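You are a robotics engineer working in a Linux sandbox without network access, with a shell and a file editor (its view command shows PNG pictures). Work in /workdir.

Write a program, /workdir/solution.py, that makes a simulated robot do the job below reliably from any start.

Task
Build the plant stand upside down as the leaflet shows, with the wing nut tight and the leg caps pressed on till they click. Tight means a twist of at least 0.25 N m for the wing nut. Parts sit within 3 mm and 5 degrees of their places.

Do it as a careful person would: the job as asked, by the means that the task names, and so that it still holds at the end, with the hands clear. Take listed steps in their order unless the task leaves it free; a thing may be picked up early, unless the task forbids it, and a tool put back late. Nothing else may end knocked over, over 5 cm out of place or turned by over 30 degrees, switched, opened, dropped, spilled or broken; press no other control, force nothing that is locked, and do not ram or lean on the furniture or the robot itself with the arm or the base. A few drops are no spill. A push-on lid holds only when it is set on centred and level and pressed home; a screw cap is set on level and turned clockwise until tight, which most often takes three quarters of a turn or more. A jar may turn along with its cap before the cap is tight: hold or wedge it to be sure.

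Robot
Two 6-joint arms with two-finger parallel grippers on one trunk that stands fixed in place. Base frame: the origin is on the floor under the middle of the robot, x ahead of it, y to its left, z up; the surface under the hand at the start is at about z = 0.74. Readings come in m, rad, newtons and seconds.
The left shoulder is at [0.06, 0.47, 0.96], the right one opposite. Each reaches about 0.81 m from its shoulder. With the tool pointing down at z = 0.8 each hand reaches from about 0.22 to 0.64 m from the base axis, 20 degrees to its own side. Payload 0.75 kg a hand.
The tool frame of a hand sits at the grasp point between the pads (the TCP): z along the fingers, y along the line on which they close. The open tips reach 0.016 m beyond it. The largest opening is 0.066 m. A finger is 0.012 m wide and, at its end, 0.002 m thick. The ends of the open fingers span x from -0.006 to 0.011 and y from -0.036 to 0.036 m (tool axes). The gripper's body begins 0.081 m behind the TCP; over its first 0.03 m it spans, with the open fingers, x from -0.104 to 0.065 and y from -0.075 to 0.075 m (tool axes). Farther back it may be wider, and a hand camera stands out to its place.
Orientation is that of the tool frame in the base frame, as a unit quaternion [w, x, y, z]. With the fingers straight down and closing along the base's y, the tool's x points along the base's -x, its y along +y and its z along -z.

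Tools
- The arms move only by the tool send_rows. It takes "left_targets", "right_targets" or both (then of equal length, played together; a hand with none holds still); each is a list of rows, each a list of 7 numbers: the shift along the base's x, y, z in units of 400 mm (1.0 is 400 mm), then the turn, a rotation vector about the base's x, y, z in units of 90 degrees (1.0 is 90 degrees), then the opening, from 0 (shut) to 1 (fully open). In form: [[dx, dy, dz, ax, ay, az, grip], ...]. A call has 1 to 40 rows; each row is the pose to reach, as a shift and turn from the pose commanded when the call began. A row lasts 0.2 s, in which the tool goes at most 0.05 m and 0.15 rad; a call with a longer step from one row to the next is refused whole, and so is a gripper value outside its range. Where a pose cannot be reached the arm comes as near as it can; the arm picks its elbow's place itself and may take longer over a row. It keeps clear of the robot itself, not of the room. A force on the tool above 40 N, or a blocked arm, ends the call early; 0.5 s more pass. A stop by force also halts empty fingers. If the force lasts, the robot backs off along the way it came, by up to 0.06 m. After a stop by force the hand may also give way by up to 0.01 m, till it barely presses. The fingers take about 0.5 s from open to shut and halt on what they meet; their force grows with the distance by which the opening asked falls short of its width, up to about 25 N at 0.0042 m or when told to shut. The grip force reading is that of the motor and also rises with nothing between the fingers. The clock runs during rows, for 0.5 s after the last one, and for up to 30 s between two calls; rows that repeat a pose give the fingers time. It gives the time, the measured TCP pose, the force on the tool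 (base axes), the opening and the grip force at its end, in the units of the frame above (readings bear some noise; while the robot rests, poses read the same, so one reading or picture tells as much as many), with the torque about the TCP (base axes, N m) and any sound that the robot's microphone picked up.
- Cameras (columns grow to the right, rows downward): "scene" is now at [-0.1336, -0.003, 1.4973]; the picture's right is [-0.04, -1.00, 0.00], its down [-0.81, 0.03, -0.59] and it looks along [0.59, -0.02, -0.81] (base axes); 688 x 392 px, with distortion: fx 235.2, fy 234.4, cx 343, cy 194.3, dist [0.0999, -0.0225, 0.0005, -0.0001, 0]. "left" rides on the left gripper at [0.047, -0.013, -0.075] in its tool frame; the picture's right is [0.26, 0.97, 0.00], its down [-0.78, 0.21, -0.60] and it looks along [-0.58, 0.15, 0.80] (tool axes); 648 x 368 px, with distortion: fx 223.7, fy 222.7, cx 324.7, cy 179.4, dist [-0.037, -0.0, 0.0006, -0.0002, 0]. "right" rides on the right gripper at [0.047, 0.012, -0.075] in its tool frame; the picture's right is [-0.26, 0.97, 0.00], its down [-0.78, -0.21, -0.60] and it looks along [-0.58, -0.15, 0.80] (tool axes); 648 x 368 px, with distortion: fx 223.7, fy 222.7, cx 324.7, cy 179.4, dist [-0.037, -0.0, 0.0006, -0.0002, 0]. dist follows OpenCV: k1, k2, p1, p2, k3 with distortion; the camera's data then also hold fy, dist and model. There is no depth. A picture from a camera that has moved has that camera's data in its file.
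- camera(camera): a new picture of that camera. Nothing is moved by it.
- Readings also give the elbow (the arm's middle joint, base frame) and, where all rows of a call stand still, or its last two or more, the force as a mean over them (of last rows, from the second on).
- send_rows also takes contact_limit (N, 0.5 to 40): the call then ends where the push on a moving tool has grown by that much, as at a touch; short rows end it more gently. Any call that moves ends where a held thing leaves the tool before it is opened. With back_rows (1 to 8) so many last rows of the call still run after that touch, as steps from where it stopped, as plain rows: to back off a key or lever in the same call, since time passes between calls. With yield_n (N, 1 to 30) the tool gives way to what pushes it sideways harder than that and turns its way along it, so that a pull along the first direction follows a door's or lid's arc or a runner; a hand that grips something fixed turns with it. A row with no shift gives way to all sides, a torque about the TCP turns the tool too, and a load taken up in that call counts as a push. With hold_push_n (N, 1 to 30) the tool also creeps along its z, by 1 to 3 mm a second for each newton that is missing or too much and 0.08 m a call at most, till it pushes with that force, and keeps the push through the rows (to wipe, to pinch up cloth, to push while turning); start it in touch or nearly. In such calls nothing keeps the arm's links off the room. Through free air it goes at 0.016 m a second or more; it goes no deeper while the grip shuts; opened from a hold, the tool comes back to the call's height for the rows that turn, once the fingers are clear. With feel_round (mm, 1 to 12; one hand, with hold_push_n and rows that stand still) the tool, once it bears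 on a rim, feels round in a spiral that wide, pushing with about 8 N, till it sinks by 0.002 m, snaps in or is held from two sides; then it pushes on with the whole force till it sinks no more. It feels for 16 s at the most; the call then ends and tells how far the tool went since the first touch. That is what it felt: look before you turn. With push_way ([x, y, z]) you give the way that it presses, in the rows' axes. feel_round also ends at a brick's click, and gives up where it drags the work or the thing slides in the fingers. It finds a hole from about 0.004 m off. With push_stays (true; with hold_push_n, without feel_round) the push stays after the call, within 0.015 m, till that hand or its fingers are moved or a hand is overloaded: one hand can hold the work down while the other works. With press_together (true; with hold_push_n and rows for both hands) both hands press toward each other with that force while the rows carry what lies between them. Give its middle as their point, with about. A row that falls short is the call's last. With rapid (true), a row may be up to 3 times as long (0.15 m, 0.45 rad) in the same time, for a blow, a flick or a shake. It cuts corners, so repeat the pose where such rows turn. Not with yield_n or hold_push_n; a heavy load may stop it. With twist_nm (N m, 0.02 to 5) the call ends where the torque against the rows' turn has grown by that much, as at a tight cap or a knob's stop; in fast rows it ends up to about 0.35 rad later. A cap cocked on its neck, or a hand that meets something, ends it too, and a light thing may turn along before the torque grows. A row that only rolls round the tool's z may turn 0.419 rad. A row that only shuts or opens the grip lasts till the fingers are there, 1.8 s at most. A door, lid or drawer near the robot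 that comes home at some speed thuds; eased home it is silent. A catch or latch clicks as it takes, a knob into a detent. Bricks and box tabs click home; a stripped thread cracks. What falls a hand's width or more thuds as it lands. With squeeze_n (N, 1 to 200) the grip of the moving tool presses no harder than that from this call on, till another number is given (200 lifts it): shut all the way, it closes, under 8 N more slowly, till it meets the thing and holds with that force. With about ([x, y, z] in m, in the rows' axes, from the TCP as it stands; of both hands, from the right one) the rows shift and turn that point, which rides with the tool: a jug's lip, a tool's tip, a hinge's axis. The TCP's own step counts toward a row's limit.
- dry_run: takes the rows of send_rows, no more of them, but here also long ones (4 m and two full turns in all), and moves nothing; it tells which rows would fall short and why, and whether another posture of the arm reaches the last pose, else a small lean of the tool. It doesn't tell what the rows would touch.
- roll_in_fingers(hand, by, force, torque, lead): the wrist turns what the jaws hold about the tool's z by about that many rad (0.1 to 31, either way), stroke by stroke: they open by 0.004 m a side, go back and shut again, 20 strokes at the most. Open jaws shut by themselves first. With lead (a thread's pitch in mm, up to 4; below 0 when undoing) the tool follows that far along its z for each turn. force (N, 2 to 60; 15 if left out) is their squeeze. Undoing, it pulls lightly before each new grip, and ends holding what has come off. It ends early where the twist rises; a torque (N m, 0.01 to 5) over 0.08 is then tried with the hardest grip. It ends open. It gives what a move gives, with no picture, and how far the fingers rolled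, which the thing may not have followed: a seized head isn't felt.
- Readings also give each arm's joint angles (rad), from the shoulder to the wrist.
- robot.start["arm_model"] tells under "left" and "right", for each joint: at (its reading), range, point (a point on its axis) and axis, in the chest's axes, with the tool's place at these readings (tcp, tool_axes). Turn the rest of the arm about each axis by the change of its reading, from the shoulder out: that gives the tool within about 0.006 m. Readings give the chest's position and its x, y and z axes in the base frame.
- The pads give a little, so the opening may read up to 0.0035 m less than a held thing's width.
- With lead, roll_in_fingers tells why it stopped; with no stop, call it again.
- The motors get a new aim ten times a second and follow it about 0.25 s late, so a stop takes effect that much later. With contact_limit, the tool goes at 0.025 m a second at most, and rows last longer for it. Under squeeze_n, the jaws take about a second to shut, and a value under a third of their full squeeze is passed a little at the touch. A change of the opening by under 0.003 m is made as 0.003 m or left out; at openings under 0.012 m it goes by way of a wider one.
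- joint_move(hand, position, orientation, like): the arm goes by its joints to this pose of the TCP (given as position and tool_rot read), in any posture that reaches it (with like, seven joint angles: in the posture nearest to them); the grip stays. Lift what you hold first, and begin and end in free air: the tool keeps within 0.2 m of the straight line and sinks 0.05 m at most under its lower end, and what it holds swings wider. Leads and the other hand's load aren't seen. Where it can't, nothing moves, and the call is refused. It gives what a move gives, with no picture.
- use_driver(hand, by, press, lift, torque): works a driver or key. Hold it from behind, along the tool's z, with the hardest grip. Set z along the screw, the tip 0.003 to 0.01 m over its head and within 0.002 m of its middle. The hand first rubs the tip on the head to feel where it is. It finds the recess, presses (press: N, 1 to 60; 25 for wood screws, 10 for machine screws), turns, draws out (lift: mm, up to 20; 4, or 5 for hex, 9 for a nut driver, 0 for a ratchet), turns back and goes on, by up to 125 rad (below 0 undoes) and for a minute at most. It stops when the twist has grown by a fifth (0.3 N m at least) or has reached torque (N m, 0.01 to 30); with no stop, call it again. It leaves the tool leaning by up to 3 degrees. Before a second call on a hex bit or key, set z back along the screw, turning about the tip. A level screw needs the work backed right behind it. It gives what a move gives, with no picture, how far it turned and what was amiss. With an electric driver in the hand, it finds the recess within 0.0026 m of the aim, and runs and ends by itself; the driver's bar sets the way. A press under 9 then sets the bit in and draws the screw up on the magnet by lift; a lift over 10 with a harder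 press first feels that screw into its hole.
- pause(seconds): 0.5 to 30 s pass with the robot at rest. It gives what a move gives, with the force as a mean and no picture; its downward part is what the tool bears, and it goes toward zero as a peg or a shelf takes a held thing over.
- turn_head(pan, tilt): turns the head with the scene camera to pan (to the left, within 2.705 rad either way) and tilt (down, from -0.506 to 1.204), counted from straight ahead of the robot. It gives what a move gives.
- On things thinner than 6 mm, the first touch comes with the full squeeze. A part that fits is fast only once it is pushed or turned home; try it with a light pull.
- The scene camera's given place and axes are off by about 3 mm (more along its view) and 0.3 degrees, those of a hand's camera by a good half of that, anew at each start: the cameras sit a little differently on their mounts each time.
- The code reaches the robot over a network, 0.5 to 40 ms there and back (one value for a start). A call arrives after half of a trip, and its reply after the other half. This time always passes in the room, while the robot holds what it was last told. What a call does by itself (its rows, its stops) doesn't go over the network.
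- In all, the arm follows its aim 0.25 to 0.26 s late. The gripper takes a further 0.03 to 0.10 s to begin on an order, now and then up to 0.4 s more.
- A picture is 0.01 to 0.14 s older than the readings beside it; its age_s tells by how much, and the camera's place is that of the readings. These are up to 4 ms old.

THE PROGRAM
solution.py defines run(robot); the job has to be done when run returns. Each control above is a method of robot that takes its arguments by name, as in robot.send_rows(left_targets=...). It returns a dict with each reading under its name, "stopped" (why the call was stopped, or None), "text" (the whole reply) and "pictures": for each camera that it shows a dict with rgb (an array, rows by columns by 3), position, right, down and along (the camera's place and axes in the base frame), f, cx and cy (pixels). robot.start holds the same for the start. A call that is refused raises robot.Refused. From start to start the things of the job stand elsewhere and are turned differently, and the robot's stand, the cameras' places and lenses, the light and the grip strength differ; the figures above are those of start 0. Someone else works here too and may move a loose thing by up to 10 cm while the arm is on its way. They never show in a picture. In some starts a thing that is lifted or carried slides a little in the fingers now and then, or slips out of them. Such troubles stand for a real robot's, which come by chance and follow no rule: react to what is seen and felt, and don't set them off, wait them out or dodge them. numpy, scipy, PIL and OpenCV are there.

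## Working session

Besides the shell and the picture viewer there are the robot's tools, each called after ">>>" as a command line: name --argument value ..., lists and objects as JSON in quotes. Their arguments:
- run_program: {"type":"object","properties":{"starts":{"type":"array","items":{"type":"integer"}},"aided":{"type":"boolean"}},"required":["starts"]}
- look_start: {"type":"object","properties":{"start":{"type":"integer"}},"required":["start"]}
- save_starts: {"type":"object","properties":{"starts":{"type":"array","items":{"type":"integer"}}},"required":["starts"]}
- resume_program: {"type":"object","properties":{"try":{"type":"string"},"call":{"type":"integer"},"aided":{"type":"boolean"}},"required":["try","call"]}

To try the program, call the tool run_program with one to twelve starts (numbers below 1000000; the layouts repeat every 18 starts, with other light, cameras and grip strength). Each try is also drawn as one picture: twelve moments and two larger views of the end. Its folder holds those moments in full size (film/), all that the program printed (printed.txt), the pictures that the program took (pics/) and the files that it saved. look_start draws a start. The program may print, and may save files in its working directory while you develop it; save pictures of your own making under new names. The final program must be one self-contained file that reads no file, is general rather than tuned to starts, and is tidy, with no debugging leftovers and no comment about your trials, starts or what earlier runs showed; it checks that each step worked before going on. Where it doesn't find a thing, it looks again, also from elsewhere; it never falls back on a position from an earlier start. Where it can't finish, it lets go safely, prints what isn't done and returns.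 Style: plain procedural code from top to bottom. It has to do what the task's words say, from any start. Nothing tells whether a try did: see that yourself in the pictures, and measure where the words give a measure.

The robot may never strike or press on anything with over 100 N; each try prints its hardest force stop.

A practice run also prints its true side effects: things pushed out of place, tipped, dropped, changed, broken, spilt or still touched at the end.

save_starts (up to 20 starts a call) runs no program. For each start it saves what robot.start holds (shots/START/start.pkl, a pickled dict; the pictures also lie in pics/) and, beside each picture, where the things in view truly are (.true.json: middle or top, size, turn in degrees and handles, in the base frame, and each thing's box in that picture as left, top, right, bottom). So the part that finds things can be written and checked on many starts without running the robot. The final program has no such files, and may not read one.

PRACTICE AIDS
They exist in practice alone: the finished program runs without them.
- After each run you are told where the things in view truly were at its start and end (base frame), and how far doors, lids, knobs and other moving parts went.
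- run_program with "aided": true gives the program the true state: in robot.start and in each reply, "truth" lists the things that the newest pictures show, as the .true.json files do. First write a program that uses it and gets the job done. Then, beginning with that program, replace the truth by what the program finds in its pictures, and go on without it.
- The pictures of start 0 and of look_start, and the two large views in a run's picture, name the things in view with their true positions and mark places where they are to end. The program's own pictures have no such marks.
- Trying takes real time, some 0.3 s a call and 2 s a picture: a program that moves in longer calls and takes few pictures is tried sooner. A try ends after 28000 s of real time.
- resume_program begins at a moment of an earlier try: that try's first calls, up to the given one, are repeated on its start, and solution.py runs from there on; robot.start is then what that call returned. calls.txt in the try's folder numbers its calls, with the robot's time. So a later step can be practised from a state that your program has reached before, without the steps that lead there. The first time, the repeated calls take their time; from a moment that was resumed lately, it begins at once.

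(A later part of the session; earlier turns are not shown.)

```bash
cd /workdir && cat src/p2_models.py src/p3_vision.py
```

```text
# ---------------------------------------------------------------- shapes of the parts
# A model has edge points, convex solids that hide edges, and boxes to keep clear of.
# An edge point is a row of: place (3), direction (3), radius, outward way of a bevel (3).

TOP_HALF, TOP_THICK, POST_AT, POST_HEIGHT = 0.118, 0.02, 0.097, 0.12
PIN_HEIGHT, STUD_HEIGHT, PLATE_THICK = 0.012, 0.028, 0.002
HUB_HEIGHT, CAP_HEIGHT = 0.0157, 0.0207


def straight_edge(start, end, spacing, outward=(0, 0, 0), bevel=0.0):
    start, end, outward = np.array(start, float), np.array(end, float), np.array(outward, float)
    length = np.linalg.norm(end - start)
    count = max(1, round(length / spacing))
    places = start + (np.arange(count)[:, None] + 0.5) / count * (end - start) - bevel * outward
    rest = np.r_[(end - start) / length, bevel, outward / max(1, np.linalg.norm(outward))]
    return np.c_[places, np.tile(rest, (count, 1))]


def round_edge(x, y, z, radius, count):
    angle = (np.arange(count) + 0.5) * 2 * np.pi / count
    return np.c_[x + radius * np.cos(angle), y + radius * np.sin(angle), np.full(count, z),
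                 -np.sin(angle), np.cos(angle), np.zeros((count, 5))]


def rod_outline(x, y, low, high, radius, spacing, high_radius=None):
    side = straight_edge((x, y, low), (x, y, high), spacing)
    side[:, 6] = np.interp(side[:, 2], (low, high), (radius, high_radius or radius))
    return np.vstack([side, side * [1, 1, 1, 1, 1, 1, -1, 1, 1, 1]])


def block_edges(half, low, high, spacing, bevel, low_spacing):
    edges = []
    for turn in about(2, np.arange(4) * np.pi / 2):
        inner = half - bevel
        edges += [straight_edge(turn @ (half, -inner, high), turn @ (half, inner, high), spacing, turn @ (1, 0, 1), bevel),
                  straight_edge(turn @ (half, -inner, low), turn @ (half, inner, low), low_spacing, turn @ (1, 0, -1), bevel),
                  straight_edge(turn @ (half, half, low + bevel), turn @ (half, half, high - bevel), spacing, turn @ (1, 1, 0), bevel)]
    return edges


def prism(outline, low, high):
    """Planes (normal, distance) of an upright prism over a convex, anticlockwise outline."""
    outline = np.array(outline, float)
    side = np.roll(outline, -1, 0) - outline
    normal = side[:, ::-1] * [1, -1] / np.linalg.norm(side, axis=1)[:, None]
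    return np.vstack([np.c_[normal, np.zeros(len(side)), (normal * outline).sum(1)], [0, 0, 1, high], [0, 0, -1, -low]])


def box_solid(box):
    x0, x1, y0, y1, low, high = box
    return prism([(x0, y0), (x1, y0), (x1, y1), (x0, y1)], low, high)


def round_solid(radius, low, high):
    return prism(round_edge(0, 0, 0, radius, 20)[:, :2], low, high)


def centred_box(half_x, half_y, low, high):
    return -half_x, half_x, -half_y, half_y, low, high


def box_points(box, spacing):
    """Points on the faces of a box."""
    axes = [np.linspace(a, b, 1 + int(np.ceil((b - a) / spacing))) for a, b in zip(box[::2], box[1::2])]
    grid = np.stack(np.meshgrid(*axes), -1).reshape(-1, 3)
    return grid[((grid == box[::2]) | (grid == box[1::2])).any(1)]


def make_model(edges, solids, boxes, period):
    points = np.vstack([box_points(box, 0.02) for box in boxes]) if boxes else None
    return dict(edges=np.vstack(edges), solids=solids, boxes=boxes, points=points, period=period)


def top_model():
    """Origin in the middle of the upper face."""
    slab = centred_box(TOP_HALF, TOP_HALF, -TOP_THICK, 0)
    edges = block_edges(TOP_HALF, -TOP_THICK, 0, 0.005, 0.002, 0.01)
    edges += [rod_outline(0, 0, 0.002, 0.026, 0.0049, 0.003), round_edge(0, 0, 0.0003, 0.011, 20),
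              round_edge(0, 0, STUD_HEIGHT, 0.004, 10)]
    boxes = [slab, centred_box(0.005, 0.005, 0, STUD_HEIGHT)]
    for turn in about(2, np.arange(4) * np.pi / 2):
        for side in (-0.021, 0.021):
            x, y, _ = turn @ (POST_AT, side, 0)
            edges += [rod_outline(x, y, 0.001, 0.009, 0.0024, 0.002), round_edge(x, y, 0, 0.0024, 4)]
            boxes.append((x - 0.003, x + 0.003, y - 0.003, y + 0.003, 0, PIN_HEIGHT))
    return make_model(edges, [box_solid(slab), round_solid(0.0049, 0, STUD_HEIGHT)], boxes, np.pi / 2)


def leg_model():
    """Origin under the middle of the post, rails along x and y."""
    half, end, rail, plate, cut, spacing, fine = 0.008, 0.088, 0.015, 0.082, 0.066, 0.0037, 0.0001
    edges = []
    for k, turn in enumerate(about(2, np.arange(4) * np.pi / 2)):
        edges += [straight_edge(turn @ (half, -0.007, POST_HEIGHT), turn @ (half, 0.007, POST_HEIGHT), 0.0028, turn @ (1, 0, 1), 0.001),
                  straight_edge(turn @ (half, half, 0.001 if k == 2 else 0.02), turn @ (half, half, 0.118), spacing, turn @ (1, 1, 0), 0.001)]
    wing = np.vstack([straight_edge((-half, -half, 0), (end, -half, 0), spacing, (0, -1, -1), fine),
                      straight_edge((0.011, -half, rail), (end, -half, rail), spacing, (0, -1, 1), fine),
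                      straight_edge((0.012, half, rail), (end, half, rail), spacing, (0, 1, 1), fine),
                      straight_edge((end, -half, rail), (end, half, rail), spacing, (1, 0, 1), fine),
                      straight_edge((end, -half, 0), (end, half, 0), spacing, (1, 0, -1), fine),
                      straight_edge((end, -half, 0), (end, -half, rail), spacing, (1, -1, 0), fine),
                      straight_edge((end, half, 0), (end, half, rail), spacing, (1, 1, 0), fine),
                      straight_edge((plate, 0.011, PLATE_THICK), (plate, cut, PLATE_THICK), spacing),
                      round_edge(0.076, 0, rail, 0.0028, 8)])
    edges += [wing, wing[:, [1, 0, 2, 4, 3, 5, 6, 8, 7, 9]],
              straight_edge((plate, cut, PLATE_THICK), (cut, plate, PLATE_THICK), spacing)]
    bars = [centred_box(half, half, 0, POST_HEIGHT), (-half, end, -half, half, 0, rail), (-half, half, -half, end, 0, rail)]
    sheet = prism([(0, 0), (plate, 0), (plate, cut), (cut, plate), (0, plate)], 0, PLATE_THICK)
    boxes = bars + [(0, plate, 0, cut, 0, PLATE_THICK), (0, cut, cut, plate, 0, PLATE_THICK)]
    return make_model(edges, [box_solid(bar) for bar in bars] + [sheet], boxes, 2 * np.pi)


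def disc_model():
    rim, thick, hub = 0.048, 0.003, 0.0145
    edges = [round_edge(0, 0, thick, rim, 72), round_edge(0, 0, 0, rim, 36), round_edge(0, 0, HUB_HEIGHT, hub, 28),
             round_edge(0, 0, thick, hub, 20), rod_outline(0, 0, thick, HUB_HEIGHT, hub, 0.003),
             round_edge(0, 0, HUB_HEIGHT, 0.0055, 16)]
    boxes = [centred_box(0.046, 0.026, 0, thick), centred_box(0.026, 0.046, 0, thick), centred_box(0.013, 0.013, 0, HUB_HEIGHT)]
    return make_model(edges, [round_solid(rim, 0, thick), round_solid(hub, 0, HUB_HEIGHT)], boxes, 0)


def nut_model():
    """Wings along x."""
    foot, head, height, half = 0.0104, 0.0086, 0.012, 0.002
    edges = [round_edge(0, 0, height, head, 24), round_edge(0, 0, height, 0.005, 16), round_edge(0, 0, 0, foot, 20),
             rod_outline(0, 0, 0, height, foot, 0.002, head)]
    solids = [round_solid(head, 0, height), round_solid(foot - 0.0007, 0, 0.004)]
    wing = [(0.0112, 0.001), (0.0213, 0.0112), (0.0255, 0.0165), (0.0238, 0.023), (0.0205, 0.0246), (0.0143, 0.0235), (0.008, 0.012)]
    for side in (1, -1):
        for (x0, z0), (x1, z1) in zip(wing, wing[1:]):
            edges += [straight_edge((side * x0, y, z0), (side * x1, y, z1), 0.0022) for y in (-half, half)]
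        solids.append(prism(wing, -half, half)[:, [0, 2, 1, 3]] * [side, 1, 1, 1])
    boxes = [centred_box(0.01, 0.01, 0, height), centred_box(0.0255, half, 0.008, 0.0246)]
    return make_model(edges, solids, boxes, np.pi)


def cap_model():
    box = centred_box(0.0115, 0.0115, 0, CAP_HEIGHT)
    return make_model(block_edges(0.0115, 0, CAP_HEIGHT, 0.002, 0.0002, 0.002), [box_solid(box)], [box], np.pi / 2)


MODELS = dict(top=top_model(), leg=leg_model(), disc=disc_model(), nut=nut_model(), cap=cap_model())


# ---------------------------------------------------------------- shape of the gripper, in the tool frame

TIP = np.array([0.004, 0.0, 0.016])
CAMERA_MOUNT = {"left": frame(rotation([-0.5436, -0.4175, 1.2641]), (0.047, -0.0124, -0.0757)),
                "right": frame(rotation([-0.4472, -0.5823, 1.7594]), (0.047, 0.0126, -0.0758))}
FULL_OPENING = 0.066
FINGER_BLADE = np.array([(0.0092, 0, 0.016), (-0.0012, 0, 0.016), (0.0215, 0.0267, -0.0456), (-0.0276, 0.0069, -0.0669),
                         (-0.0276, 0.0272, -0.0669), (0.0201, 0.004, -0.0493)])
FINGER_KNUCKLE = np.array([(0.0201 + 0.0078 * np.cos(a), y, -0.0493 + 0.0078 * np.sin(a))
                           for a in np.radians(np.arange(0, 360, 30)) for y in (0.004, 0.0262)]
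                          + [(-0.0276, 0.0069, -0.0669), (0.013, 0.0272, -0.0779)])
BODY_POINTS = np.vstack([box_points((-0.05, 0.065, -0.075, 0.075, -0.13, -0.081), 0.025),
                         box_points((-0.104, -0.06, -0.03, 0.03, -0.13, -0.081), 0.025),
                         box_points((-0.035, 0.035, -0.035, 0.035, -0.23, -0.16), 0.035)])


def both_fingers(points, opening):
    one = np.array(points) + (0, opening / 2, 0)
    return one, one * (1, -1, 1)


def finger_model(opening):
    corners = [(0.0185, 0.02, -0.0302), (0.0092, 0, 0.016), (-0.0012, 0, 0.0159), (-0.0206, 0.0051, -0.04)]
    edges = [straight_edge(a, b, 0.002) for finger in both_fingers(corners, opening) for a, b in zip(finger, finger[1:])]
    return make_model(edges, [], [], 0)


def gripper_points(opening):
    end = np.array([(-0.002, 0, 0.016), (-0.002, 0.002, 0.016), (0.01, 0, 0.016), (0.01, 0.002, 0.016)])
    root = np.array([(-0.028, 0.007, -0.06), (-0.028, 0.03, -0.06), (0.028, 0.004, -0.06), (0.028, 0.03, -0.06)])
    finger = np.vstack([end + share * (root - end) for share in np.linspace(0, 1, 8)])
    return np.vstack(both_fingers(finger, opening) + (BODY_POINTS,))


# ---------------------------------------------------------------- fitting models to pictures

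def make_view(picture, pose=None):
    """A picture with its lens, the camera's pose, and the pixels that show nothing of use."""
    if pose is None:
        axes = np.array([picture["right"], picture["down"], picture["along"]]).T
        pose = frame(Rotation.from_matrix(axes).as_matrix(), picture["position"])
    rgb = np.asarray(picture["rgb"])
    return dict(image=cv2.GaussianBlur(rgb.astype(np.float32), (0, 0), 0.6), pose=pose,
                focal=np.array([picture["f"], picture["fy"]]), centre=np.array([picture["cx"], picture["cy"]]),
                dist=np.array(picture["dist"], float), blind=np.zeros(rgb.shape[:2], bool))


def project(view, points):
    depth = np.maximum(points[..., 2], 1e-3)
    x, y = points[..., 0] / depth, points[..., 1] / depth
    k1, k2, p1, p2 = view["dist"][:4]
    r2 = np.minimum(x * x + y * y, 3.5)
    gain = 1 + k1 * r2 + k2 * r2 * r2
    bent = np.stack([x * gain + 2 * p1 * x * y + p2 * (r2 + 2 * x * x), y * gain + p1 * (r2 + 2 * y * y) + 2 * p2 * x * y], -1)
    return bent * view["focal"] + view["centre"]


def sample(image, pixels):
    flat = pixels.reshape(-1, 2).astype(np.float32)
    padded = np.vstack([flat, np.zeros((-len(flat) % 512, 2), np.float32)]).reshape(-1, 512, 2)
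    values = cv2.remap(image, padded, None, cv2.INTER_LINEAR, borderMode=cv2.BORDER_REPLICATE)
    return values.reshape((-1,) + image.shape[2:])[:len(flat)].reshape(pixels.shape[:-1] + image.shape[2:])


def outline_mask(view, point_sets):
    """The pixels inside the convex outline of any of these sets of points (camera frame)."""
    mask = np.zeros(view["blind"].shape, np.uint8)
    for points in point_sets:
        corners = np.clip(project(view, points) * 8, -16000, 16000).astype(np.int32)
        cv2.fillConvexPoly(mask, cv2.convexHull(corners), 1, shift=3)
    return mask


def finger_mask(view, mount, opening):
    pieces = both_fingers(FINGER_BLADE, opening) + both_fingers(FINGER_KNUCKLE, opening)
    mask = outline_mask(view, [apply(inverse(mount), piece) for piece in pieces])
    return cv2.dilate(mask, np.ones((7, 7), np.uint8)) > 0


def edge_places(edges, eye):
    """Where the edges appear from the eye: rods and bevels show their outline."""
    side = np.cross(edges[:, 3:6], eye - edges[:, :3])
    side /= np.linalg.norm(side, axis=1)[:, None] + 1e-12
    outward = edges[:, 7:]
    across = (side * outward).sum(1)
    way = np.where((np.abs(across) < 0.707)[:, None], outward, side * np.sign(across)[:, None])
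    return edges[:, :3] + np.where(outward.any(1)[:, None], way, side) * edges[:, 6:7]


def hidden(points, eye, solids, shrink=0.0006):
    covered = np.zeros(len(points), bool)
    for planes in solids:
        rate = (eye - points) @ planes[:, :3].T
        rate[np.abs(rate) < 1e-12] = 1e-12
        meet = (planes[:, 3] - shrink - points @ planes[:, :3].T) / rate
        covered |= np.maximum(np.where(rate < 0, meet, 0).max(1), 0) < np.minimum(np.where(rate > 0, meet, 1).min(1), 1)
    return covered


def in_sight(view, points, others):
    """Which points (camera frame) are in the picture and behind neither a finger nor another thing."""
    pixels = project(view, points)
    height, width = view["blind"].shape
    seen = (points[:, 2] > 0.02) & np.all((pixels > 2) & (pixels < (width - 3, height - 3)), axis=1)
    seen[seen] = ~view["blind"][pixels[seen, 1].astype(int), pixels[seen, 0].astype(int)]
    for model, pose in others:
        back = inverse(pose)
        seen[seen] = ~hidden(apply(back, points[seen]), back[:3, 3], model["solids"], -0.001)
    return seen


def visible_edges(view, model, pose, others=()):
    """Model points, pixels and picture normals of the edges in sight; poses are in the camera frame."""
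    eye = inverse(pose)[:3, 3]
    points = edge_places(model["edges"], eye)
    seen = in_sight(view, apply(pose, points), others)
    seen[seen] = ~hidden(points[seen], eye, model["solids"])
    points, ways = points[seen], model["edges"][seen, 3:6]
    placed = apply(pose, points)
    pixels = project(view, placed)
    along = project(view, apply(pose, points + 1e-4 * ways)) - pixels
    length = np.linalg.norm(along, axis=1)
    keep = length > 0.25e-4 * view["focal"][0] / placed[:, 2]
    return points[keep], pixels[keep], along[keep][:, ::-1] * [-1, 1] / length[keep, None]


def nearest_edges(view, pixels, normals, spread):
    """Offset and strength of the likeliest edge along each normal."""
    reach = 2 * int(2 * spread + 1) + 2
    steps = np.arange(-reach, reach + 1) * 0.5
    sideways = np.array([-1.0, 0.0, 1.0])[:, None] * (normals[:, None, None, ::-1] * [1, -1])
    colours = sample(view["image"], pixels[:, None, None] + steps[:, None, None] * normals[:, None, None] + sideways).mean(2)
    change = colours[:, 2:] - colours[:, :-2]
    grey = change.mean(2)
    strength = np.sqrt(grey ** 2 + 3 * ((change - grey[..., None]) ** 2).sum(2)) / (colours.mean((1, 2))[:, None] * 0.5 + 20)
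    before, here, after = strength[:, :-2], strength[:, 1:-1], strength[:, 2:]
    peak = (here > before) & (here >= after) & (here > 0.04)
    offset = np.where(peak, steps[2:-2] + 0.25 * (before - after) / np.minimum(before - 2 * here + after, -1e-9), 0)
    strength = np.where(peak, here, 0)
    best = np.arange(len(pixels)), (np.minimum(strength, 0.6) * np.exp(-0.5 * (offset / spread) ** 2)).argmax(1)
    return offset[best], strength[best]


def edge_slopes(view, pose, points, normals):
    """How each edge moves in the picture with a nudge of the pose."""
    placed = apply(pose, points)
    pixels = project(view, placed)
    shift = np.stack([((project(view, placed + 1e-5 * pose[:3, k]) - pixels) * normals).sum(1) / 1e-5 for k in range(3)], 1)
    return np.c_[shift, np.cross(points, shift)]


def trust(*spreads):
    return np.diag(1 / np.array(spreads, float) ** 2)


def refine(view, model, pose, prior, others=(), spreads=(6, 4, 2.5, 1.5, 1, 1), expected=None):
    """Pull a model's pose (camera frame) onto the edges; the prior holds it to the expected pose."""
    expected = pose if expected is None else expected
    for spread in spreads:
        points, pixels, normals = visible_edges(view, model, pose, others)
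        if len(points) < 8:
            return dict(pose=expected, count=0, share=0.0, weight=np.zeros((6, 6)))
        offset, strength = nearest_edges(view, pixels, normals, spread)
        slopes = edge_slopes(view, pose, points, normals)
        pull, step = prior @ difference(expected, pose), np.zeros(6)
        for width in (2 * spread, spread, 0.6 * spread, 0.6 * spread):
            weights = np.minimum(strength / 0.2, 1) / (1 + ((offset - slopes @ step) / width) ** 2) ** 2 / max(0.5, spread / 4) ** 2
            weight = slopes.T @ (slopes * weights[:, None])
            step = np.linalg.solve(weight + prior, slopes.T @ (weights * offset) - pull)
        pose = nudged(pose, step)
    met = (np.abs(offset - slopes @ step) < 1) & (strength > 0.06)
    return dict(pose=pose, count=int(met.sum()), share=met.mean(), weight=weight)


def edge_maps(view, blur):
    """Blurred edge strength of the picture, one map for each of eight directions."""
    if blur not in view:
        grey = view["image"].mean(2)
        layers = np.dstack([grey, (view["image"] - grey[..., None]) * 1.73])
        dx, dy = cv2.Sobel(layers, cv2.CV_32F, 1, 0) / 8, cv2.Sobel(layers, cv2.CV_32F, 0, 1) / 8
        xx, xy, yy = (dx * dx).sum(2), (dx * dy).sum(2), (dy * dy).sum(2)
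        angle = 0.5 * np.arctan2(2 * xy, xx - yy)
        strength = np.clip((np.sqrt(xx + yy) / (cv2.GaussianBlur(grey, (0, 0), 2) * 0.5 + 20) - 0.03) / 0.2, 0, 1)
        strength[view["blind"]] = 0
        maps = [blur * cv2.GaussianBlur((strength * np.cos(angle - k * np.pi / 8) ** 8).astype(np.float32), (0, 0), blur) for k in range(8)]
        maps = np.array([layer - 0.7 * cv2.GaussianBlur(layer, (0, 0), 3 * blur + 3) for layer in maps])
        maps[:, view["blind"]] = maps[:, [0, -1]] = maps[:, :, [0, -1]] = 0
        view[blur] = maps
    return view[blur]


def sweep(view, model, pose, span, yaws, blur=2):
    """Slide and turn a model over the table round a pose; gives the poses that meet most edges, best first."""
    maps, back = edge_maps(view, blur), inverse(view["pose"])
    step = 1.3 * blur * np.linalg.norm(pose[:3, 3] - view["pose"][:3, 3]) / view["focal"][0]
    line = np.arange(-np.ceil(span / step), np.ceil(span / step) + 1) * step
    shifts = np.stack(np.meshgrid(line, line, [0]), -1).reshape(-1, 3)
    edges, found = model["edges"][::max(1, len(model["edges"]) // 200)], []
    for yaw in yaws:
        turned = frame(about(2, yaw) @ pose[:3, :3], pose[:3, 3])
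        seen = back @ turned
        eye = inverse(seen)[:3, 3]
        points = edge_places(edges, eye)
        free = ~hidden(points, eye, model["solids"])
        placed = apply(seen, points[free])
        along = project(view, apply(seen, points[free] + 1e-4 * edges[free, 3:6])) - project(view, placed)
        direction = np.round(np.arctan2(along[:, 0], -along[:, 1]) / (np.pi / 8)).astype(int) % 8
        pixels = np.rint(project(view, placed + (shifts @ back[:3, :3].T)[:, None]))
        pixels = np.clip(pixels, 0, (maps.shape[2] - 1, maps.shape[1] - 1)).astype(int)
        scores = maps[direction, pixels[..., 1], pixels[..., 0]].mean(1)
        found.append((scores.max(), shifted(turned, shifts[scores.argmax()])))
    return [turned for _, turned in sorted(found, key=lambda entry: -entry[0])]
```

```bash
cd /workdir && cat src/p4_motion.py src/p5_look.py
```

```text
# ---------------------------------------------------------------- moving an arm
# "wish" holds the true joint angles asked for, "offsets" turn readings into true angles.
# Gravity and friction leave each joint short of its aim, so the aim leads the wish by as
# much; "sides" tells which way each joint last went.

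LINK_MASSES = (0.53, 0.54, 0.21)
FRICTION = np.array([2.6, 11.3, 6.0, 1.9, 3.4, 3.0]) * 1e-3
LOAD_FRICTION = np.array([0.0, 1.8, 0.4, 0.6, 0.3, 0.0]) * 1e-3
SOFTNESS = np.array([23.0, 5.3, 3.1, 17.7, 8.1, 84.0]) * 1e-3
MASS = dict(leg=0.63, disc=0.06, nut=0.02, cap=0.01, top=0.0)
BALANCE = dict(leg=(0.02, 0.02, 0.03, 1))


class Setback(Exception):
    """A step did not work and has to be taken up afresh."""


def take_readings(job, reply):
    for hand in HANDS:
        job[hand].update(joints=np.delete(reply[hand + "_joint angles"], 2) * JOINT_SIGNS[hand],
                         opening=reply[hand + "_opening"], torque=np.array(reply[hand + "_wrist_torque"]),
                         force=np.array(reply.get(hand + "_mean force", reply[hand + "_ft_force"])))
    job["heard"] += str(reply.get("sound", ""))
    for line in reply["text"].split("\n"):  #D
        if not line.startswith(("time", "left_", "right_", "left joints", "right joints", "chest", "head")): note("TEXT", line)  #D


def tool_pose(arm):
    return forward(arm["hand"], arm["joints"] + arm["offsets"])


def lead(arm, joints, sides):
    varied = joints + np.vstack([np.zeros(6), 1e-4 * np.eye(6)])
    poses = forward(arm["hand"], varied)
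    moment = np.dot(LINK_MASSES, [UPPER_ARM * np.cos(varied[:, 1] + ELBOW_BEND), wrist_of(poses)[:, 2], poses[:, 2, 3]])
    if arm["load"] and arm["bearing"]:
        kind = arm["load"]["kind"]
        moment += MASS[kind] * (poses @ arm["hold"] @ BALANCE.get(kind, (0, 0, 0, 1)))[:, 2]
    torque = 9.81 * (moment[0] - moment[1:]) / 1e-4
    return sides * (FRICTION + LOAD_FRICTION * np.abs(torque)) - SOFTNESS * torque


def take_charge(job, arm):
    """Command the arm to stay where it is, so that its aim is known."""
    arm.update(wish=arm["joints"] + arm["offsets"], sides=np.zeros(6))
    arm["aim"] = arm["joints"] + lead(arm, arm["wish"], arm["sides"])
    pose = forward(arm["hand"], arm["aim"])
    take_readings(job, job["robot"].joint_move(hand=arm["hand"], position=pose[:3, 3].tolist(),
                                               orientation=np.roll(Rotation.from_matrix(pose[:3, :3]).as_quat(), 1).tolist()))


def send_aims(job, arm, aims, pace=0.025, rest=2):
    """Run the arm through these joint aims, at most pace metres a row."""
    hand, track = arm["hand"], [arm["aim"]]
    for aim in aims:
        step = difference(*forward(hand, np.array([track[-1], aim])))
        count = int(1 + max(np.linalg.norm(step[:3]) / pace, np.linalg.norm(step[3:]) / 0.12, np.abs(aim - track[-1]).max() / 0.14))
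        track += list(np.linspace(track[-1], aim, count + 1)[1:])
    track = track[1:] + track[-1:] * rest
    while track:
        part, track = np.array(track[:40]), track[40:]
        origin, poses = forward(hand, arm["aim"]), forward(hand, part)
        rows = np.c_[(poses[:, :3, 3] - origin[:3, 3]) / 0.4, rotation_vector(poses[:, :3, :3] @ origin[:3, :3].T) / (np.pi / 2),
                     np.full(len(part), arm["grip"])]
        reply = job["robot"].send_rows(**{hand + "_targets": rows.tolist()})
        take_readings(job, reply)
        arm["aim"] = part[-1]
        if reply["stopped"]:
            arm.update(aim=arm["joints"].copy(), wish=arm["joints"] + arm["offsets"], sides=np.zeros(6))
            raise Setback(str(reply["stopped"]))


def follow(job, arm, track, pace=0.025, rest=2):
    """Move through these true joint angles. A joint that turns back first takes up its slack."""
    aims = []
    for joints in track:
        sides = np.where(np.abs(joints - arm["wish"]) > 5e-4, np.sign(joints - arm["wish"]), arm["sides"])
        if sides[1] != arm["sides"][1]:
            aims.append(arm["wish"] - arm["offsets"] + lead(arm, arm["wish"], sides * (0, 1, 0, 0, 0, 0) + arm["sides"] * (1, 0, 1, 1, 1, 1)))
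        aims.append(joints - arm["offsets"] + lead(arm, joints, sides))
        arm.update(wish=joints, sides=sides)
    send_aims(job, arm, aims, pace, rest)


def glide(job, arm, goal, pace=0.02, afresh=False):
    """Move the tool in a straight line. What the arm lags now is made up for, unless it starts afresh."""
    start = tool_pose(arm)
    if afresh:
        arm["wish"] = arm["joints"] + arm["offsets"]
    step = difference(start, goal)
    count = int(1 + max(np.linalg.norm(step[:3]) / 0.012, np.linalg.norm(step[3:]) / 0.1))
    poses = np.array([nudged(start, step * share) for share in np.linspace(0, 1, count + 1)[1:]])
    follow(job, arm, backward(arm["hand"], poses @ inverse(start) @ forward(arm["hand"], arm["wish"])), pace)


def steer(job, arm, goal, focus, height_spread=0.001, tilt_spread=0.008):
    """One small correction that brings the focus (tool frame) to its goal, sparing the joints that stick most."""
    poses = forward(arm["hand"], arm["joints"] + arm["offsets"] + np.vstack([np.zeros(6), 1e-4 * np.eye(6)]))
    errors = np.c_[apply(goal, focus[None]) - apply(poses, focus[None])[:, 0],
                   rotation_vector(goal[:3, :3] @ np.swapaxes(poses[:, :3, :3], 1, 2))]
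    errors /= (0.0002, 0.0002, height_spread, tilt_spread, tilt_spread, 0.003)
    slopes = (errors[0] - errors[1:]).T / 1e-4
    step = np.linalg.solve(slopes.T @ slopes + trust(0.01, 0.006, 0.01, 0.01, 0.02, 0.05), slopes.T @ errors[0])
    if np.abs(step[1]) < 0.003 and step[1] * arm["sides"][1] < 0:
        step = np.linalg.solve(slopes.T @ slopes + trust(0.01, 1e-6, 0.01, 0.01, 0.02, 0.05), slopes.T @ errors[0])
    follow(job, arm, [arm["wish"] + step], 0.02)


def settle(job, arm, goal, focus=TIP, within=0.001):
    """Close in on a pose by the joint readings."""
    for _ in range(4):
        pose = tool_pose(arm)
        error = (apply(goal, focus[None]) - apply(pose, focus[None]))[0]
        if np.linalg.norm(error * (1, 1, 0.6)) < within and np.linalg.norm(difference(pose, goal)[3:]) < 0.02:
            break
        steer(job, arm, goal, focus, 0.0005, 0.005)


def set_opening(job, arm, opening):
    grip = min(1.0, opening / FULL_OPENING)
    if grip != arm["grip"]:
        arm["grip"] = grip
        send_aims(job, arm, [], rest=4)


# ---------------------------------------------------------------- keeping clear

def obstacles(job, without=()):
    things = [thing for thing in job["things"] if thing["pose"] is not None and all(thing is not other for other in without)]
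    return [(MODELS[thing["kind"]]["boxes"], thing["pose"]) for thing in things] + job["fixtures"]


def clearance(blocks, points):
    """For each set of points (sets, points, 3), the distance to the nearest box, up to 5 cm."""
    gap = np.full(len(points), 0.05)
    low, high = points.min(1) - 0.05, points.max(1) + 0.05
    for boxes, pose in blocks:
        boxes = np.array(boxes)
        first, last = boxes[:, ::2].min(0), boxes[:, 1::2].max(0)
        middle, half = apply(pose, (first + last)[None] / 2)[0], np.abs(pose[:3, :3]) @ (last - first) / 2
        sets = np.flatnonzero(np.all((high > middle - half) & (low < middle + half), axis=1))
        local = apply(inverse(pose), points[sets])
        near = np.all((local > first - 0.05) & (local < last + 0.05), axis=-1)
        outside = np.maximum(boxes[:, ::2] - local[near][:, None], local[near][:, None] - boxes[:, 1::2])
        distance = np.linalg.norm(np.maximum(outside, 0), axis=-1) + np.minimum(outside.max(-1), 0)
        np.minimum.at(gap, sets[np.nonzero(near)[0]], distance.min(1))
    return gap


def room(blocks, poses, points):
    """Clearance of points that ride with the tool, from the table too."""
    placed = apply(poses, points)
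    return np.minimum(clearance(blocks, placed), placed[..., 2].min(1) - TABLE)


def hand_points(arm):
    points = gripper_points(max(arm["opening"], arm["grip"] * FULL_OPENING))
    return np.vstack([points, apply(arm["hold"], MODELS[arm["load"]["kind"]]["points"])]) if arm["load"] else points


def route(hand, start, goal, height, side, timing):
    """Joint angles along a way that rises, goes across by a point to one side, and sinks."""
    first, last = forward(hand, start), forward(hand, goal)
    level = max(first[2, 3], last[2, 3]) + height
    share = np.linspace(0, 1, 25)
    across = np.interp(share, (0.12, 0.88), (0, 1))
    turned = np.interp(share, timing, (0, 1))
    axes = forward(hand, start + turned[:, None] * (goal - start))[:, :3, :3]
    places = first[:3, 3] + across[:, None] * (last[:3, 3] - first[:3, 3]) + np.interp(across, (0, 0.4, 0.6, 1), (0, 1, 1, 0))[:, None] * side
    if height < 0:
        places[:, 2] = np.interp(share, (0.2, 0.45, 0.55, 0.8), (first[2, 3], *[min(first[2, 3], last[2, 3])] * 2, last[2, 3]))
    else:
        places[:, 2] = np.interp(share, (0, 0.12, 0.88, 1), (first[2, 3], level, level, last[2, 3]))
    wrists = places - HAND_LENGTH * axes[..., 2] - SHOULDER[hand]
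    widest = np.sqrt(np.maximum(0.6 ** 2 - wrists[:, 2] ** 2, 0.01))
    radius = np.linalg.norm(wrists[:, :2], axis=1)
    wrists[:, :2] *= (np.clip(radius, 0.2, widest) / radius)[:, None]
    track = backward(hand, frame(axes, SHOULDER[hand] + wrists + HAND_LENGTH * axes[..., 2]))
    track[0], track[-1] = start, goal
    return track


def find_way(job, arm, goal):
    """The cheapest way with room to spare; a load is carried low."""
    hand, blocks, points = arm["hand"], obstacles(job, [arm["load"]]), hand_points(arm)
    start, end = arm["joints"] + arm["offsets"], backward(hand, goal)
    sides = [np.zeros(3)] + [reach * about(2, angle)[:, 0] for reach in (0.06, 0.13) for angle in np.arange(8) * np.pi / 4]
    options = [(max(height, -0.01) * (3 if arm["load"] else 0.3) + np.linalg.norm(side) + 0.01 * k, height, side, timing)
               for height in (-1, 0, 0.015, 0.035, 0.07, 0.11, 0.15, 0.2) for side in sides
               for k, timing in enumerate([(0.12, 0.88), (0.42, 0.58), (0.12, 0.4), (0.6, 0.88)])]
    ends = room(blocks, forward(hand, np.array([start, end])), points)
    best = (-np.inf, None)
    for _, height, side, timing in sorted(options, key=lambda option: option[0]):
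        track = route(hand, start, end, height, side, timing)
        if np.abs(np.diff(track, axis=0)).max() > 1.6 or np.any((track < JOINT_LOW - 0.06) | (track > JOINT_HIGH + 0.06)):
            continue
        for parts in (1, 4):
            steps = np.linspace(0, len(track) - 1, parts * (len(track) - 1) + 1)
            poses = forward(hand, np.array([np.interp(steps, np.arange(len(track)), joint) for joint in track.T]).T)
            gone = np.linalg.norm(poses[:, None, :3] - poses[[0, -1], :3], axis=2) @ (0.05, 0.05, 0.05, 1)
            wanted = np.minimum((ends - 0.003 + 0.15 * gone).min(1), 0.012 if arm["load"] else 0.025)
            spare = (room(blocks, poses, points) - wanted).min()
            if spare < min(best[0], 0):
                break
        else:
            best = (spare, track)
            if spare >= 0:
                break
    if best[0] < -0.007:
        raise Setback("there is no free way for the %s arm" % hand)
    if best[0] < 0: note("way", hand, round(best[0], 4), height, side.round(2), timing)  #D
    return best[1]


def travel(job, arm, goal):
    track = find_way(job, arm, goal)
    kept = [track[0]]
    for joints in track[1:-1]:
        if np.abs(joints - kept[-1]).max() > 0.04:
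            kept.append(joints)
    follow(job, arm, kept[1:] + [track[-1]], 0.025 if arm["load"] else 0.04)


def park(job, arm):
    """Fold the arm beside its shoulder, out of the scene camera's view."""
    outward = np.sign(SHOULDER[arm["hand"]][1]) * 0.55
    goal = frame(pointing_down(outward), SHOULDER[arm["hand"]] + about(2, outward) @ (0.25, 0, 0.06))
    if np.linalg.norm(tool_pose(arm)[:3, 3] - goal[:3, 3]) > 0.04:
        travel(job, arm, goal)


# ---------------------------------------------------------------- looking with a hand camera

def hand_view(job, arm):
    picture = job["robot"].camera(camera=arm["hand"])["pictures"][arm["hand"]]
    view = make_view(picture, tool_pose(arm) @ arm["mount"])
    view["blind"] = finger_mask(view, arm["mount"], arm["opening"])
    record(job, arm, picture)  #D
    return view


def calibrate_mount(arm, picture):
    """Find where the camera sits on the gripper from the outlines of the fingers."""
    fit = refine(make_view(picture), finger_model(arm["opening"]), inverse(CAMERA_MOUNT[arm["hand"]]),
                 trust(0.0015, 0.0015, 0.002, 0.003, 0.003, 0.003), spreads=(8, 6, 4, 2.5, 1.5, 1))
    if fit["share"] > 0.7:
        arm["mount"] = inverse(fit["pose"])
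    return fit["share"] > 0.7


def neighbours(job, view, thing):
    """The other things, in the camera frame, as far as they can hide this one."""
    back, others = inverse(view["pose"]), []
    for other in job["things"]:
        holder = [job[hand] for hand in HANDS if job[hand]["load"] is other]
        pose = tool_pose(holder[0]) @ holder[0]["hold"] if holder else other["pose"]
        if other is not thing and pose is not None and other["kind"] != "top":
            others.append((MODELS[other["kind"]], back @ pose))
    return others


def fit_standing(job, view, thing, pose, spreads=(6, 4, 2.5, 1.5, 1, 1), slack=1.0):
    """Fit a thing that stands level at the height of this pose; the result is in the base frame."""
    back = inverse(view["pose"])
    prior = trust(0.02, 0.02, 0.003 * slack, 0.012 * slack, 0.012 * slack, 0.2)
    fit = refine(view, MODELS[thing["kind"]], back @ pose, prior, neighbours(job, view, thing), spreads)
    return dict(fit, pose=view["pose"] @ fit["pose"])


def convincing(fit):
    return fit["share"] > 0.62 and fit["count"] >= 25


def search_near(job, view, thing, span, turn, slack=1.0):
    """The best fit within this distance and turn of where the thing was last seen."""
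    model = MODELS[thing["kind"]]
    turn = min(turn, model["period"] / 2)
    yaws = np.linspace(-turn, turn, 1 + 2 * int(np.ceil(turn / (0.04 if thing["kind"] == "top" else 0.1))))
    fits = [fit_standing(job, view, thing, pose, slack=slack) for pose in sweep(view, model, thing["pose"], span, yaws)[:4]]
    return max(fits, key=lambda fit: fit["share"] * fit["count"])


def viewpoints(job, arm, target, distance, pitches=(0, 0.25, 0.5, 0.75)):
    """Tool poses within reach from which the camera sees the target above the fingers."""
    hand = arm["hand"]
    yaw, heading, lean = np.meshgrid(np.arange(16) * np.pi / 8, (-0.6, 0, 0.6), pitches)
    outward = np.arctan2(*(target - SHOULDER[hand])[1::-1]) + heading.ravel()
    axes = pointing_down(outward, lean.ravel()) @ about(2, yaw.ravel())
    poses = frame(axes, target - axes @ (arm["mount"][:3, 3] + distance * np.array([-0.26, 0, 0.966])))
    poses = poses[reachable(hand, poses, 0.01)]
    return poses[room(obstacles(job), poses, gripper_points(FULL_OPENING)) > 0.03] if len(poses) else poses


def solve_offsets(arm, sightings, top_pose, top_spread):
    """The joint offsets and the top's place that best explain the sightings, and the worst misfit."""
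    def misfits(values):
        top = nudged(top_pose, np.r_[values[6:8], 0, 0, 0, values[8]])
        errors = []
        for joints, seen in sightings:
            read, true = forward(arm["hand"], joints + values[:6]), top @ inverse(seen) @ inverse(arm["mount"])
            errors += [(true[:3, 3] - read[:3, 3]) / 0.0015, difference(read, true)[3:] / 0.005]
        return np.concatenate(errors + [values / (0.01, 0.02, 0.02, 0.02, 0.03, 0.07, top_spread, top_spread, 3 * top_spread)])

    values = np.zeros(9)
    for _ in range(4):
        errors = misfits(values)
        slopes = np.array([misfits(values + step) - errors for step in 1e-5 * np.eye(9)]).T / 1e-5
        values = values - np.linalg.lstsq(slopes, errors, rcond=None)[0]
    return values[:6], nudged(top_pose, np.r_[values[6:8], 0, 0, 0, values[8]]), np.abs(misfits(values)).max()


def calibrate_arm(job, arm):
    """Look at the top from several postures and work out by how much the joints read wrong."""
    hand, top = arm["hand"], job["top"]
    poses = np.concatenate([viewpoints(job, arm, top["pose"][:3, 3], distance) for distance in (0.25, 0.32)])
    joints = backward(hand, poses)
    scaled = joints * (2, 2, 1, 1, 1, 0.5)
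    chosen = [np.abs(joints[:, [3, 5]]).sum(1).argmin()]
    while len(chosen) < 5:
        chosen.append(np.linalg.norm(scaled[:, None] - scaled[chosen], axis=2).min(1).argmax())
    sightings, first_pose = [], top["pose"]
    for k in chosen[:1] + sorted(chosen[1:], key=lambda k: joints[k, 5]):
        travel(job, arm, poses[k])
        view = hand_view(job, arm)
        fit = search_near(job, view, top, 0.04, 0.14, slack=6)

        if convincing(fit):
            sightings.append((arm["joints"], inverse(view["pose"]) @ fit["pose"]))
            arm["offsets"], top["pose"], misfit = solve_offsets(arm, sightings, first_pose, 0.004)
```

```bash
cd /workdir && cat src/dbg.py src/x1.py off.py; cat lay.py; cat mont.py
```

```text
import pickle, time
LOG = []
def note(*a):
    print(*a)
def record(job, arm, picture):
    LOG.append(dict(n=len(LOG), hand=arm and arm["hand"], arm=arm and {k: (v.copy() if hasattr(v, "copy") else v) for k, v in arm.items()},
                    things=[dict(t) for t in job["things"]], picture={k: v for k, v in picture.items() if k != "rgb"}))
def save_log():
    pickle.dump(LOG, open("log.pkl", "wb"))
def truth_pose(t):
    R = about(2, np.radians(t['yaw'])); c = np.array(t['centre'], float); c[2] = t['foot_top_z'][0]
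    if 'top' in t['name']: c[2] += 0.02
    if 'gold' in t['name']: c += R @ [-0.04, -0.04, 0]
    return frame(R, c)
KINDS = {'oak top': 'top', 'short gold leg': 'leg', 'clamp disc': 'disc', 'wing nut': 'nut', 'leg cap': 'cap'}
def truth_things(truth):
    out = []
    for t in truth:
        if t['name'] in KINDS:
            P = truth_pose(t)
            if not any(o['kind'] == KINDS[t['name']] and apart(o['pose'], P) < 0.003 for o in out):
                out.append(dict(kind=KINDS[t['name']], pose=P, fitted=False))
    return out
np.set_printoptions(precision=4, suppress=True, linewidth=200)
def mm(x): return (np.array(x)*1000).round(1)
def begin(robot):
    job = dict(robot=robot, heard="", fixtures=[], things=truth_things(robot.start['truth']))
    job['top'] = [t for t in job['things'] if t['kind']=='top'][0]
    for hand in HANDS: job[hand] = dict(hand=hand, offsets=np.zeros(6), mount=CAMERA_MOUNT[hand], grip=1.0, load=None, hold=None, bearing=False)
    take_readings(job, robot.start)
    for hand in HANDS: note('mount', calibrate_mount(job[hand], robot.start['pictures'][hand]))
    leaf = [t for t in robot.start['truth'] if t['name']=='leaflet']
    job['fixtures'] = [([centred_box(0.21,0.1,0,0.1),centred_box(0.21,0.05,0,0.27)], upright(*l['centre'][:2], TABLE, np.radians(l['yaw']))) for l in leaf[:1]]
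    for hand in HANDS: take_charge(job, job[hand])
    return job
def relook(job, arm, thing, span=0.12):
    view = hand_view(job, arm)
    base = levelled(thing['pose'], thing['pose'][2,3])
    fit = fit_standing(job, view, thing, base)
    if not convincing(fit):
        note('  searching', fit['count'], round(fit['share'],2))
        fit = search_near(job, view, thing, span, 3.2)
    note('  look', thing['kind'], fit['count'], round(fit['share'],2), mm(difference(base, fit['pose'])))
    thing['pose'] = levelled(fit['pose'], base[2,3])
    return fit['pose']
def fit_held(job, arm, view, loose=1):
    P = inverse(arm['mount']) @ arm['hold']
    fit = refine(view, MODELS[arm['load']['kind']], P, trust(0.004,0.004,0.004,0.05,0.05,0.05))
    new = arm['mount'] @ fit['pose']
    note('  held', fit['count'], round(fit['share'],2), mm(difference(arm['hold'], new)))
    arm['hold'] = new
def grab(job, arm, thing, grasp, opening, up=0.04, lift=0.025):
    set_opening(job, arm, 0.066)
    travel(job, arm, shifted(thing['pose'] @ grasp, UP*up))
    for _ in range(3):
        old = thing['pose']; seen = relook(job, arm, thing)
        if apart(old, seen) < 0.002: break
        if apart(old, seen) > 0.02: travel(job, arm, shifted(thing['pose'] @ grasp, UP*up))
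        else: glide(job, arm, shifted(thing['pose'] @ grasp, UP*up))
    seen = levelled(seen, seen[2,3])
    set_opening(job, arm, opening)
    glide(job, arm, seen @ grasp); settle(job, arm, seen @ grasp)
    note('  at grasp', mm(difference(seen @ grasp, tool_pose(arm))))
    set_opening(job, arm, 0)
    note('  shut', arm['opening'], mm(difference(seen @ grasp, tool_pose(arm))))
    arm['load'] = thing; arm['hold'] = inverse(tool_pose(arm)) @ seen
    fit_held(job, arm, hand_view(job, arm))
    if lift:
        arm['bearing'] = True; goal = shifted(tool_pose(arm), UP*lift)
        glide(job, arm, goal, afresh=True); note('  lifted', mm(difference(goal, tool_pose(arm))), arm['force'])
        fit_held(job, arm, hand_view(job, arm))
def servo(job, arm, target, seat, heights, focus):
    for height in heights:
        for k in range(5):
            view = hand_view(job, arm)
            fit_held(job, arm, view)
            fit = fit_standing(job, view, target, target['pose'], (4,2.5,1.5,1,1))
            if not convincing(fit):
                note('  searching', fit['count'], round(fit['share'],2)); fit = search_near(job, view, target, 0.12, 0.6)
            target['pose'] = levelled(fit['pose'], target['pose'][2,3])
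            goal = shifted(fit['pose'] @ seat, UP*height)
            f = frame(np.eye(3), focus)
            err = difference(goal @ f, tool_pose(arm) @ arm['hold'] @ f)
            note(' servo', height, fit['count'], round(fit['share'],2), 'err', mm(err), 'lag', mm(arm['wish']-arm['offsets']-arm['joints']))
            if np.hypot(*err[:2]) < 0.0005 and abs(err[5]) < 0.006 and abs(err[2]) < 0.003: break
            if np.abs(err[:3]).max() > 0.008: glide(job, arm, goal @ inverse(arm['hold']))
            else: steer(job, arm, goal @ inverse(arm['hold']), apply(arm['hold'], focus[None])[0], 0.001, 0.008)
    return fit['pose']
def push_down(job, arm, target, seat, focus, steps, step=0.003, look=3):
    start = tool_pose(arm)
    for k in range(1, steps+1):
        glide(job, arm, shifted(tool_pose(arm), -UP*step))
        note(' push', k, 'moved', mm(tool_pose(arm)[:3,3]-start[:3,3]), 'F', arm['force'].round(1), 'op', arm['opening'])
        if k % look == 0:
            view = hand_view(job, arm); fit_held(job, arm, view)
            fit = fit_standing(job, view, target, target['pose'], (4,2.5,1.5,1,1)); f = frame(np.eye(3), focus)
            note('   rel', fit['count'], round(fit['share'],2), mm(difference(fit['pose'] @ seat @ f, tool_pose(arm) @ arm['hold'] @ f)))
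def let_go(job, arm, pose, opening, up=0.05):
    arm.update(bearing=False, wish=arm['joints']+arm['offsets'], sides=np.zeros(6))
    follow(job, arm, [arm['wish']])
    set_opening(job, arm, opening)
    arm['load']['pose'] = pose; arm['load'] = None
    glide(job, arm, shifted(tool_pose(arm), UP*up), afresh=True)
def leg_seat(k): return frame(about(2, k*np.pi/2), (0,0,0)) @ upright(-POST_AT, -POST_AT, 0)
def do_leg(job, arm, leg, k):
    top = job['top']; hand = arm['hand']; best = None
    for pitch in (0, 0.15, 0.3, 0.45):
      for sg in (1,-1):
        for yaw in range(4):
            R = pointing_down(yaw*np.pi/2, pitch*sg); g = frame(R, np.array([0,0,0.098]) - R @ TIP)
            P = np.array([leg['pose'] @ g, shifted(leg['pose'] @ g, UP*0.04), shifted(top['pose'] @ leg_seat(k) @ g, UP*0.035)])
            cost = pitch + (0 if yaw in (1,2) else 0.4)
            if reachable(hand, P).all() and (best is None or cost < best[0]): best = (cost, g, yaw, pitch*sg)
    note('LEG', hand, k, best[2:])
    grab(job, arm, leg, best[1], 0.04)
    travel(job, arm, shifted(top['pose'] @ leg_seat(k), UP*0.03) @ inverse(arm['hold']))
    focus = np.array([0.038,0.038,0])
    servo(job, arm, top, leg_seat(k), (0.022, 0.015), focus)
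    push_down(job, arm, top, leg_seat(k), focus, 7)
    let_go(job, arm, top['pose'] @ leg_seat(k), 0.04)
    relook(job, arm, leg); leg['fitted'] = True
def run(robot):
    job = begin(robot)
    try:
        for hand in HANDS: park(job, job[hand])
        for hand in HANDS:
            arm = job[hand]; calibrate_arm(job, arm)
            sg = 1 if hand=='left' else -1
            legs = sorted([t for t in job['things'] if t['kind']=='leg' and sg*(t['pose'][1,3]-job['top']['pose'][1,3])>0 and not t['fitted']], key=lambda t:-t['pose'][0,3])
            ks = sorted(sorted(range(4), key=lambda k:-sg*(job['top']['pose']@leg_seat(k))[1,3])[:2], key=lambda k:-(job['top']['pose']@leg_seat(k))[0,3])
            for leg,k in zip(legs,ks): do_leg(job, arm, leg, k)
            park(job, arm)
    finally:
        save_log()
from lib import *
from mont import mont, loadpics
import glob, json
def mm(x): return (np.array(x)*1000).round(1)
def load(run):
    L=pickle.load(open(f'runs/{run}/log.pkl','rb'))
    F=[f for f in sorted(glob.glob(f'runs/{run}/pics/*.png'),key=lambda f:int(f.split('/')[-1].split('_')[0])) if not f.split('/')[-1].startswith('000_')]
    if len(F)!=len(L): print('count',len(F),len(L))
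    for e,f in zip(L,F): e['file']=f
    return L
def restore(e):
    p=dict(e['picture']); p['rgb']=cv2.imread(e['file'])[...,::-1].copy()
    job=dict(things=e['things'],fixtures=[],left=dict(load=None),right=dict(load=None))
    job['top']=next((t for t in e['things'] if t['kind']=='top'),None)
    if e['arm'] is None:
        v=make_view(p); v['rgb']=p['rgb']; return job,None,v
    arm=dict(e['arm']); job[arm['hand']]=arm
    if arm['load']: arm['load']=min([t for t in e['things'] if t['kind']==arm['load']['kind'] and t['pose'] is not None],key=lambda t:np.abs(t['pose']-arm['load']['pose']).sum())
    v=make_view(p,tool_pose(arm)@arm['mount']); v['blind']=finger_mask(v,arm['mount'],arm['opening']); v['rgb']=p['rgb']
    return job,arm,v
def draw(v,items,s=2,gamma=0.7):
    im=cv2.resize((255*(v['rgb'][...,::-1]/255.)**gamma).astype(np.uint8),None,fx=s,fy=s,interpolation=cv2.INTER_CUBIC)
    for model,pose,others in items:
        P,uv,n=visible_edges(v,model,pose,others)
        if len(P)==0: continue
        o,st=nearest_edges(v,uv,n,1)
        for p,a,b in zip(uv,o,st):
            cv2.circle(im,(int((p[0]+.5)*s*16-8),int((p[1]+.5)*s*16-8)),14,(0,255,0) if abs(a)<1 and b>0.06 else (0,0,255),-1,cv2.LINE_AA,4)
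    return im
import json,glob,pickle,numpy as np
from models import *
def layout(s):
    out={}
    for c in ('scene','left','right'):
        d=json.load(open(f'shots/{s}/pics/000_{c}.true.json'))
        L=d if isinstance(d,list) else d.get('things',d)
        for t in L:
            out[(t['name'],tuple(np.round(t['centre'],3)))]=t
    return list(out.values())
if __name__=='__main__':
    print(json.dumps(layout(0)[:2]))
    for s in range(18):
        L=layout(s); o=[]
        for key in ('oak top','gold','disc','nut','cap'):
            for t in L:
                if key in t['name']:
                    M=truth_pose(t); o.append(f"{key[:3]}({M[0,3]:.2f},{M[1,3]:.2f},{t['yaw']:.0f})")
        print(s,' '.join(o))
import cv2,numpy as np,sys
def mont(files,out,cols=2,s=1.0,rot=False,gamma=1.0,crop=None):
    ims=[]
    for f in files:
        i=cv2.imread(f) if isinstance(f,str) else f
        if crop: i=i[crop[1]:crop[3],crop[0]:crop[2]]
        if rot: i=i[::-1,::-1]
        if gamma!=1: i=(255*(i/255.)**gamma).astype(np.uint8)
        if s!=1: i=cv2.resize(i,None,fx=s,fy=s,interpolation=cv2.INTER_CUBIC if s>1 else cv2.INTER_AREA)
        ims.append(np.ascontiguousarray(i))
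    H=max(i.shape[0] for i in ims);W=max(i.shape[1] for i in ims)
    ims=[cv2.copyMakeBorder(i,0,H-i.shape[0],0,W-i.shape[1],cv2.BORDER_CONSTANT) for i in ims]
    while len(ims)%cols: ims.append(ims[0]*0)
    cv2.imwrite(out,np.vstack([np.hstack(ims[i:i+cols]) for i in range(0,len(ims),cols)]))
import json,glob,os
def loadpics(run):
    out=[]
    for f in sorted(glob.glob(f'runs/{run}/pics/*.png')):
        p=json.load(open(f[:-4]+'.json')); p['rgb']=cv2.imread(f)[...,::-1].copy(); p['name']=os.path.basename(f)[:-4]
        for k in ('position','right','down','along','dist'): p[k]=np.array(p[k],float)
        out.append(p)
    return out
```

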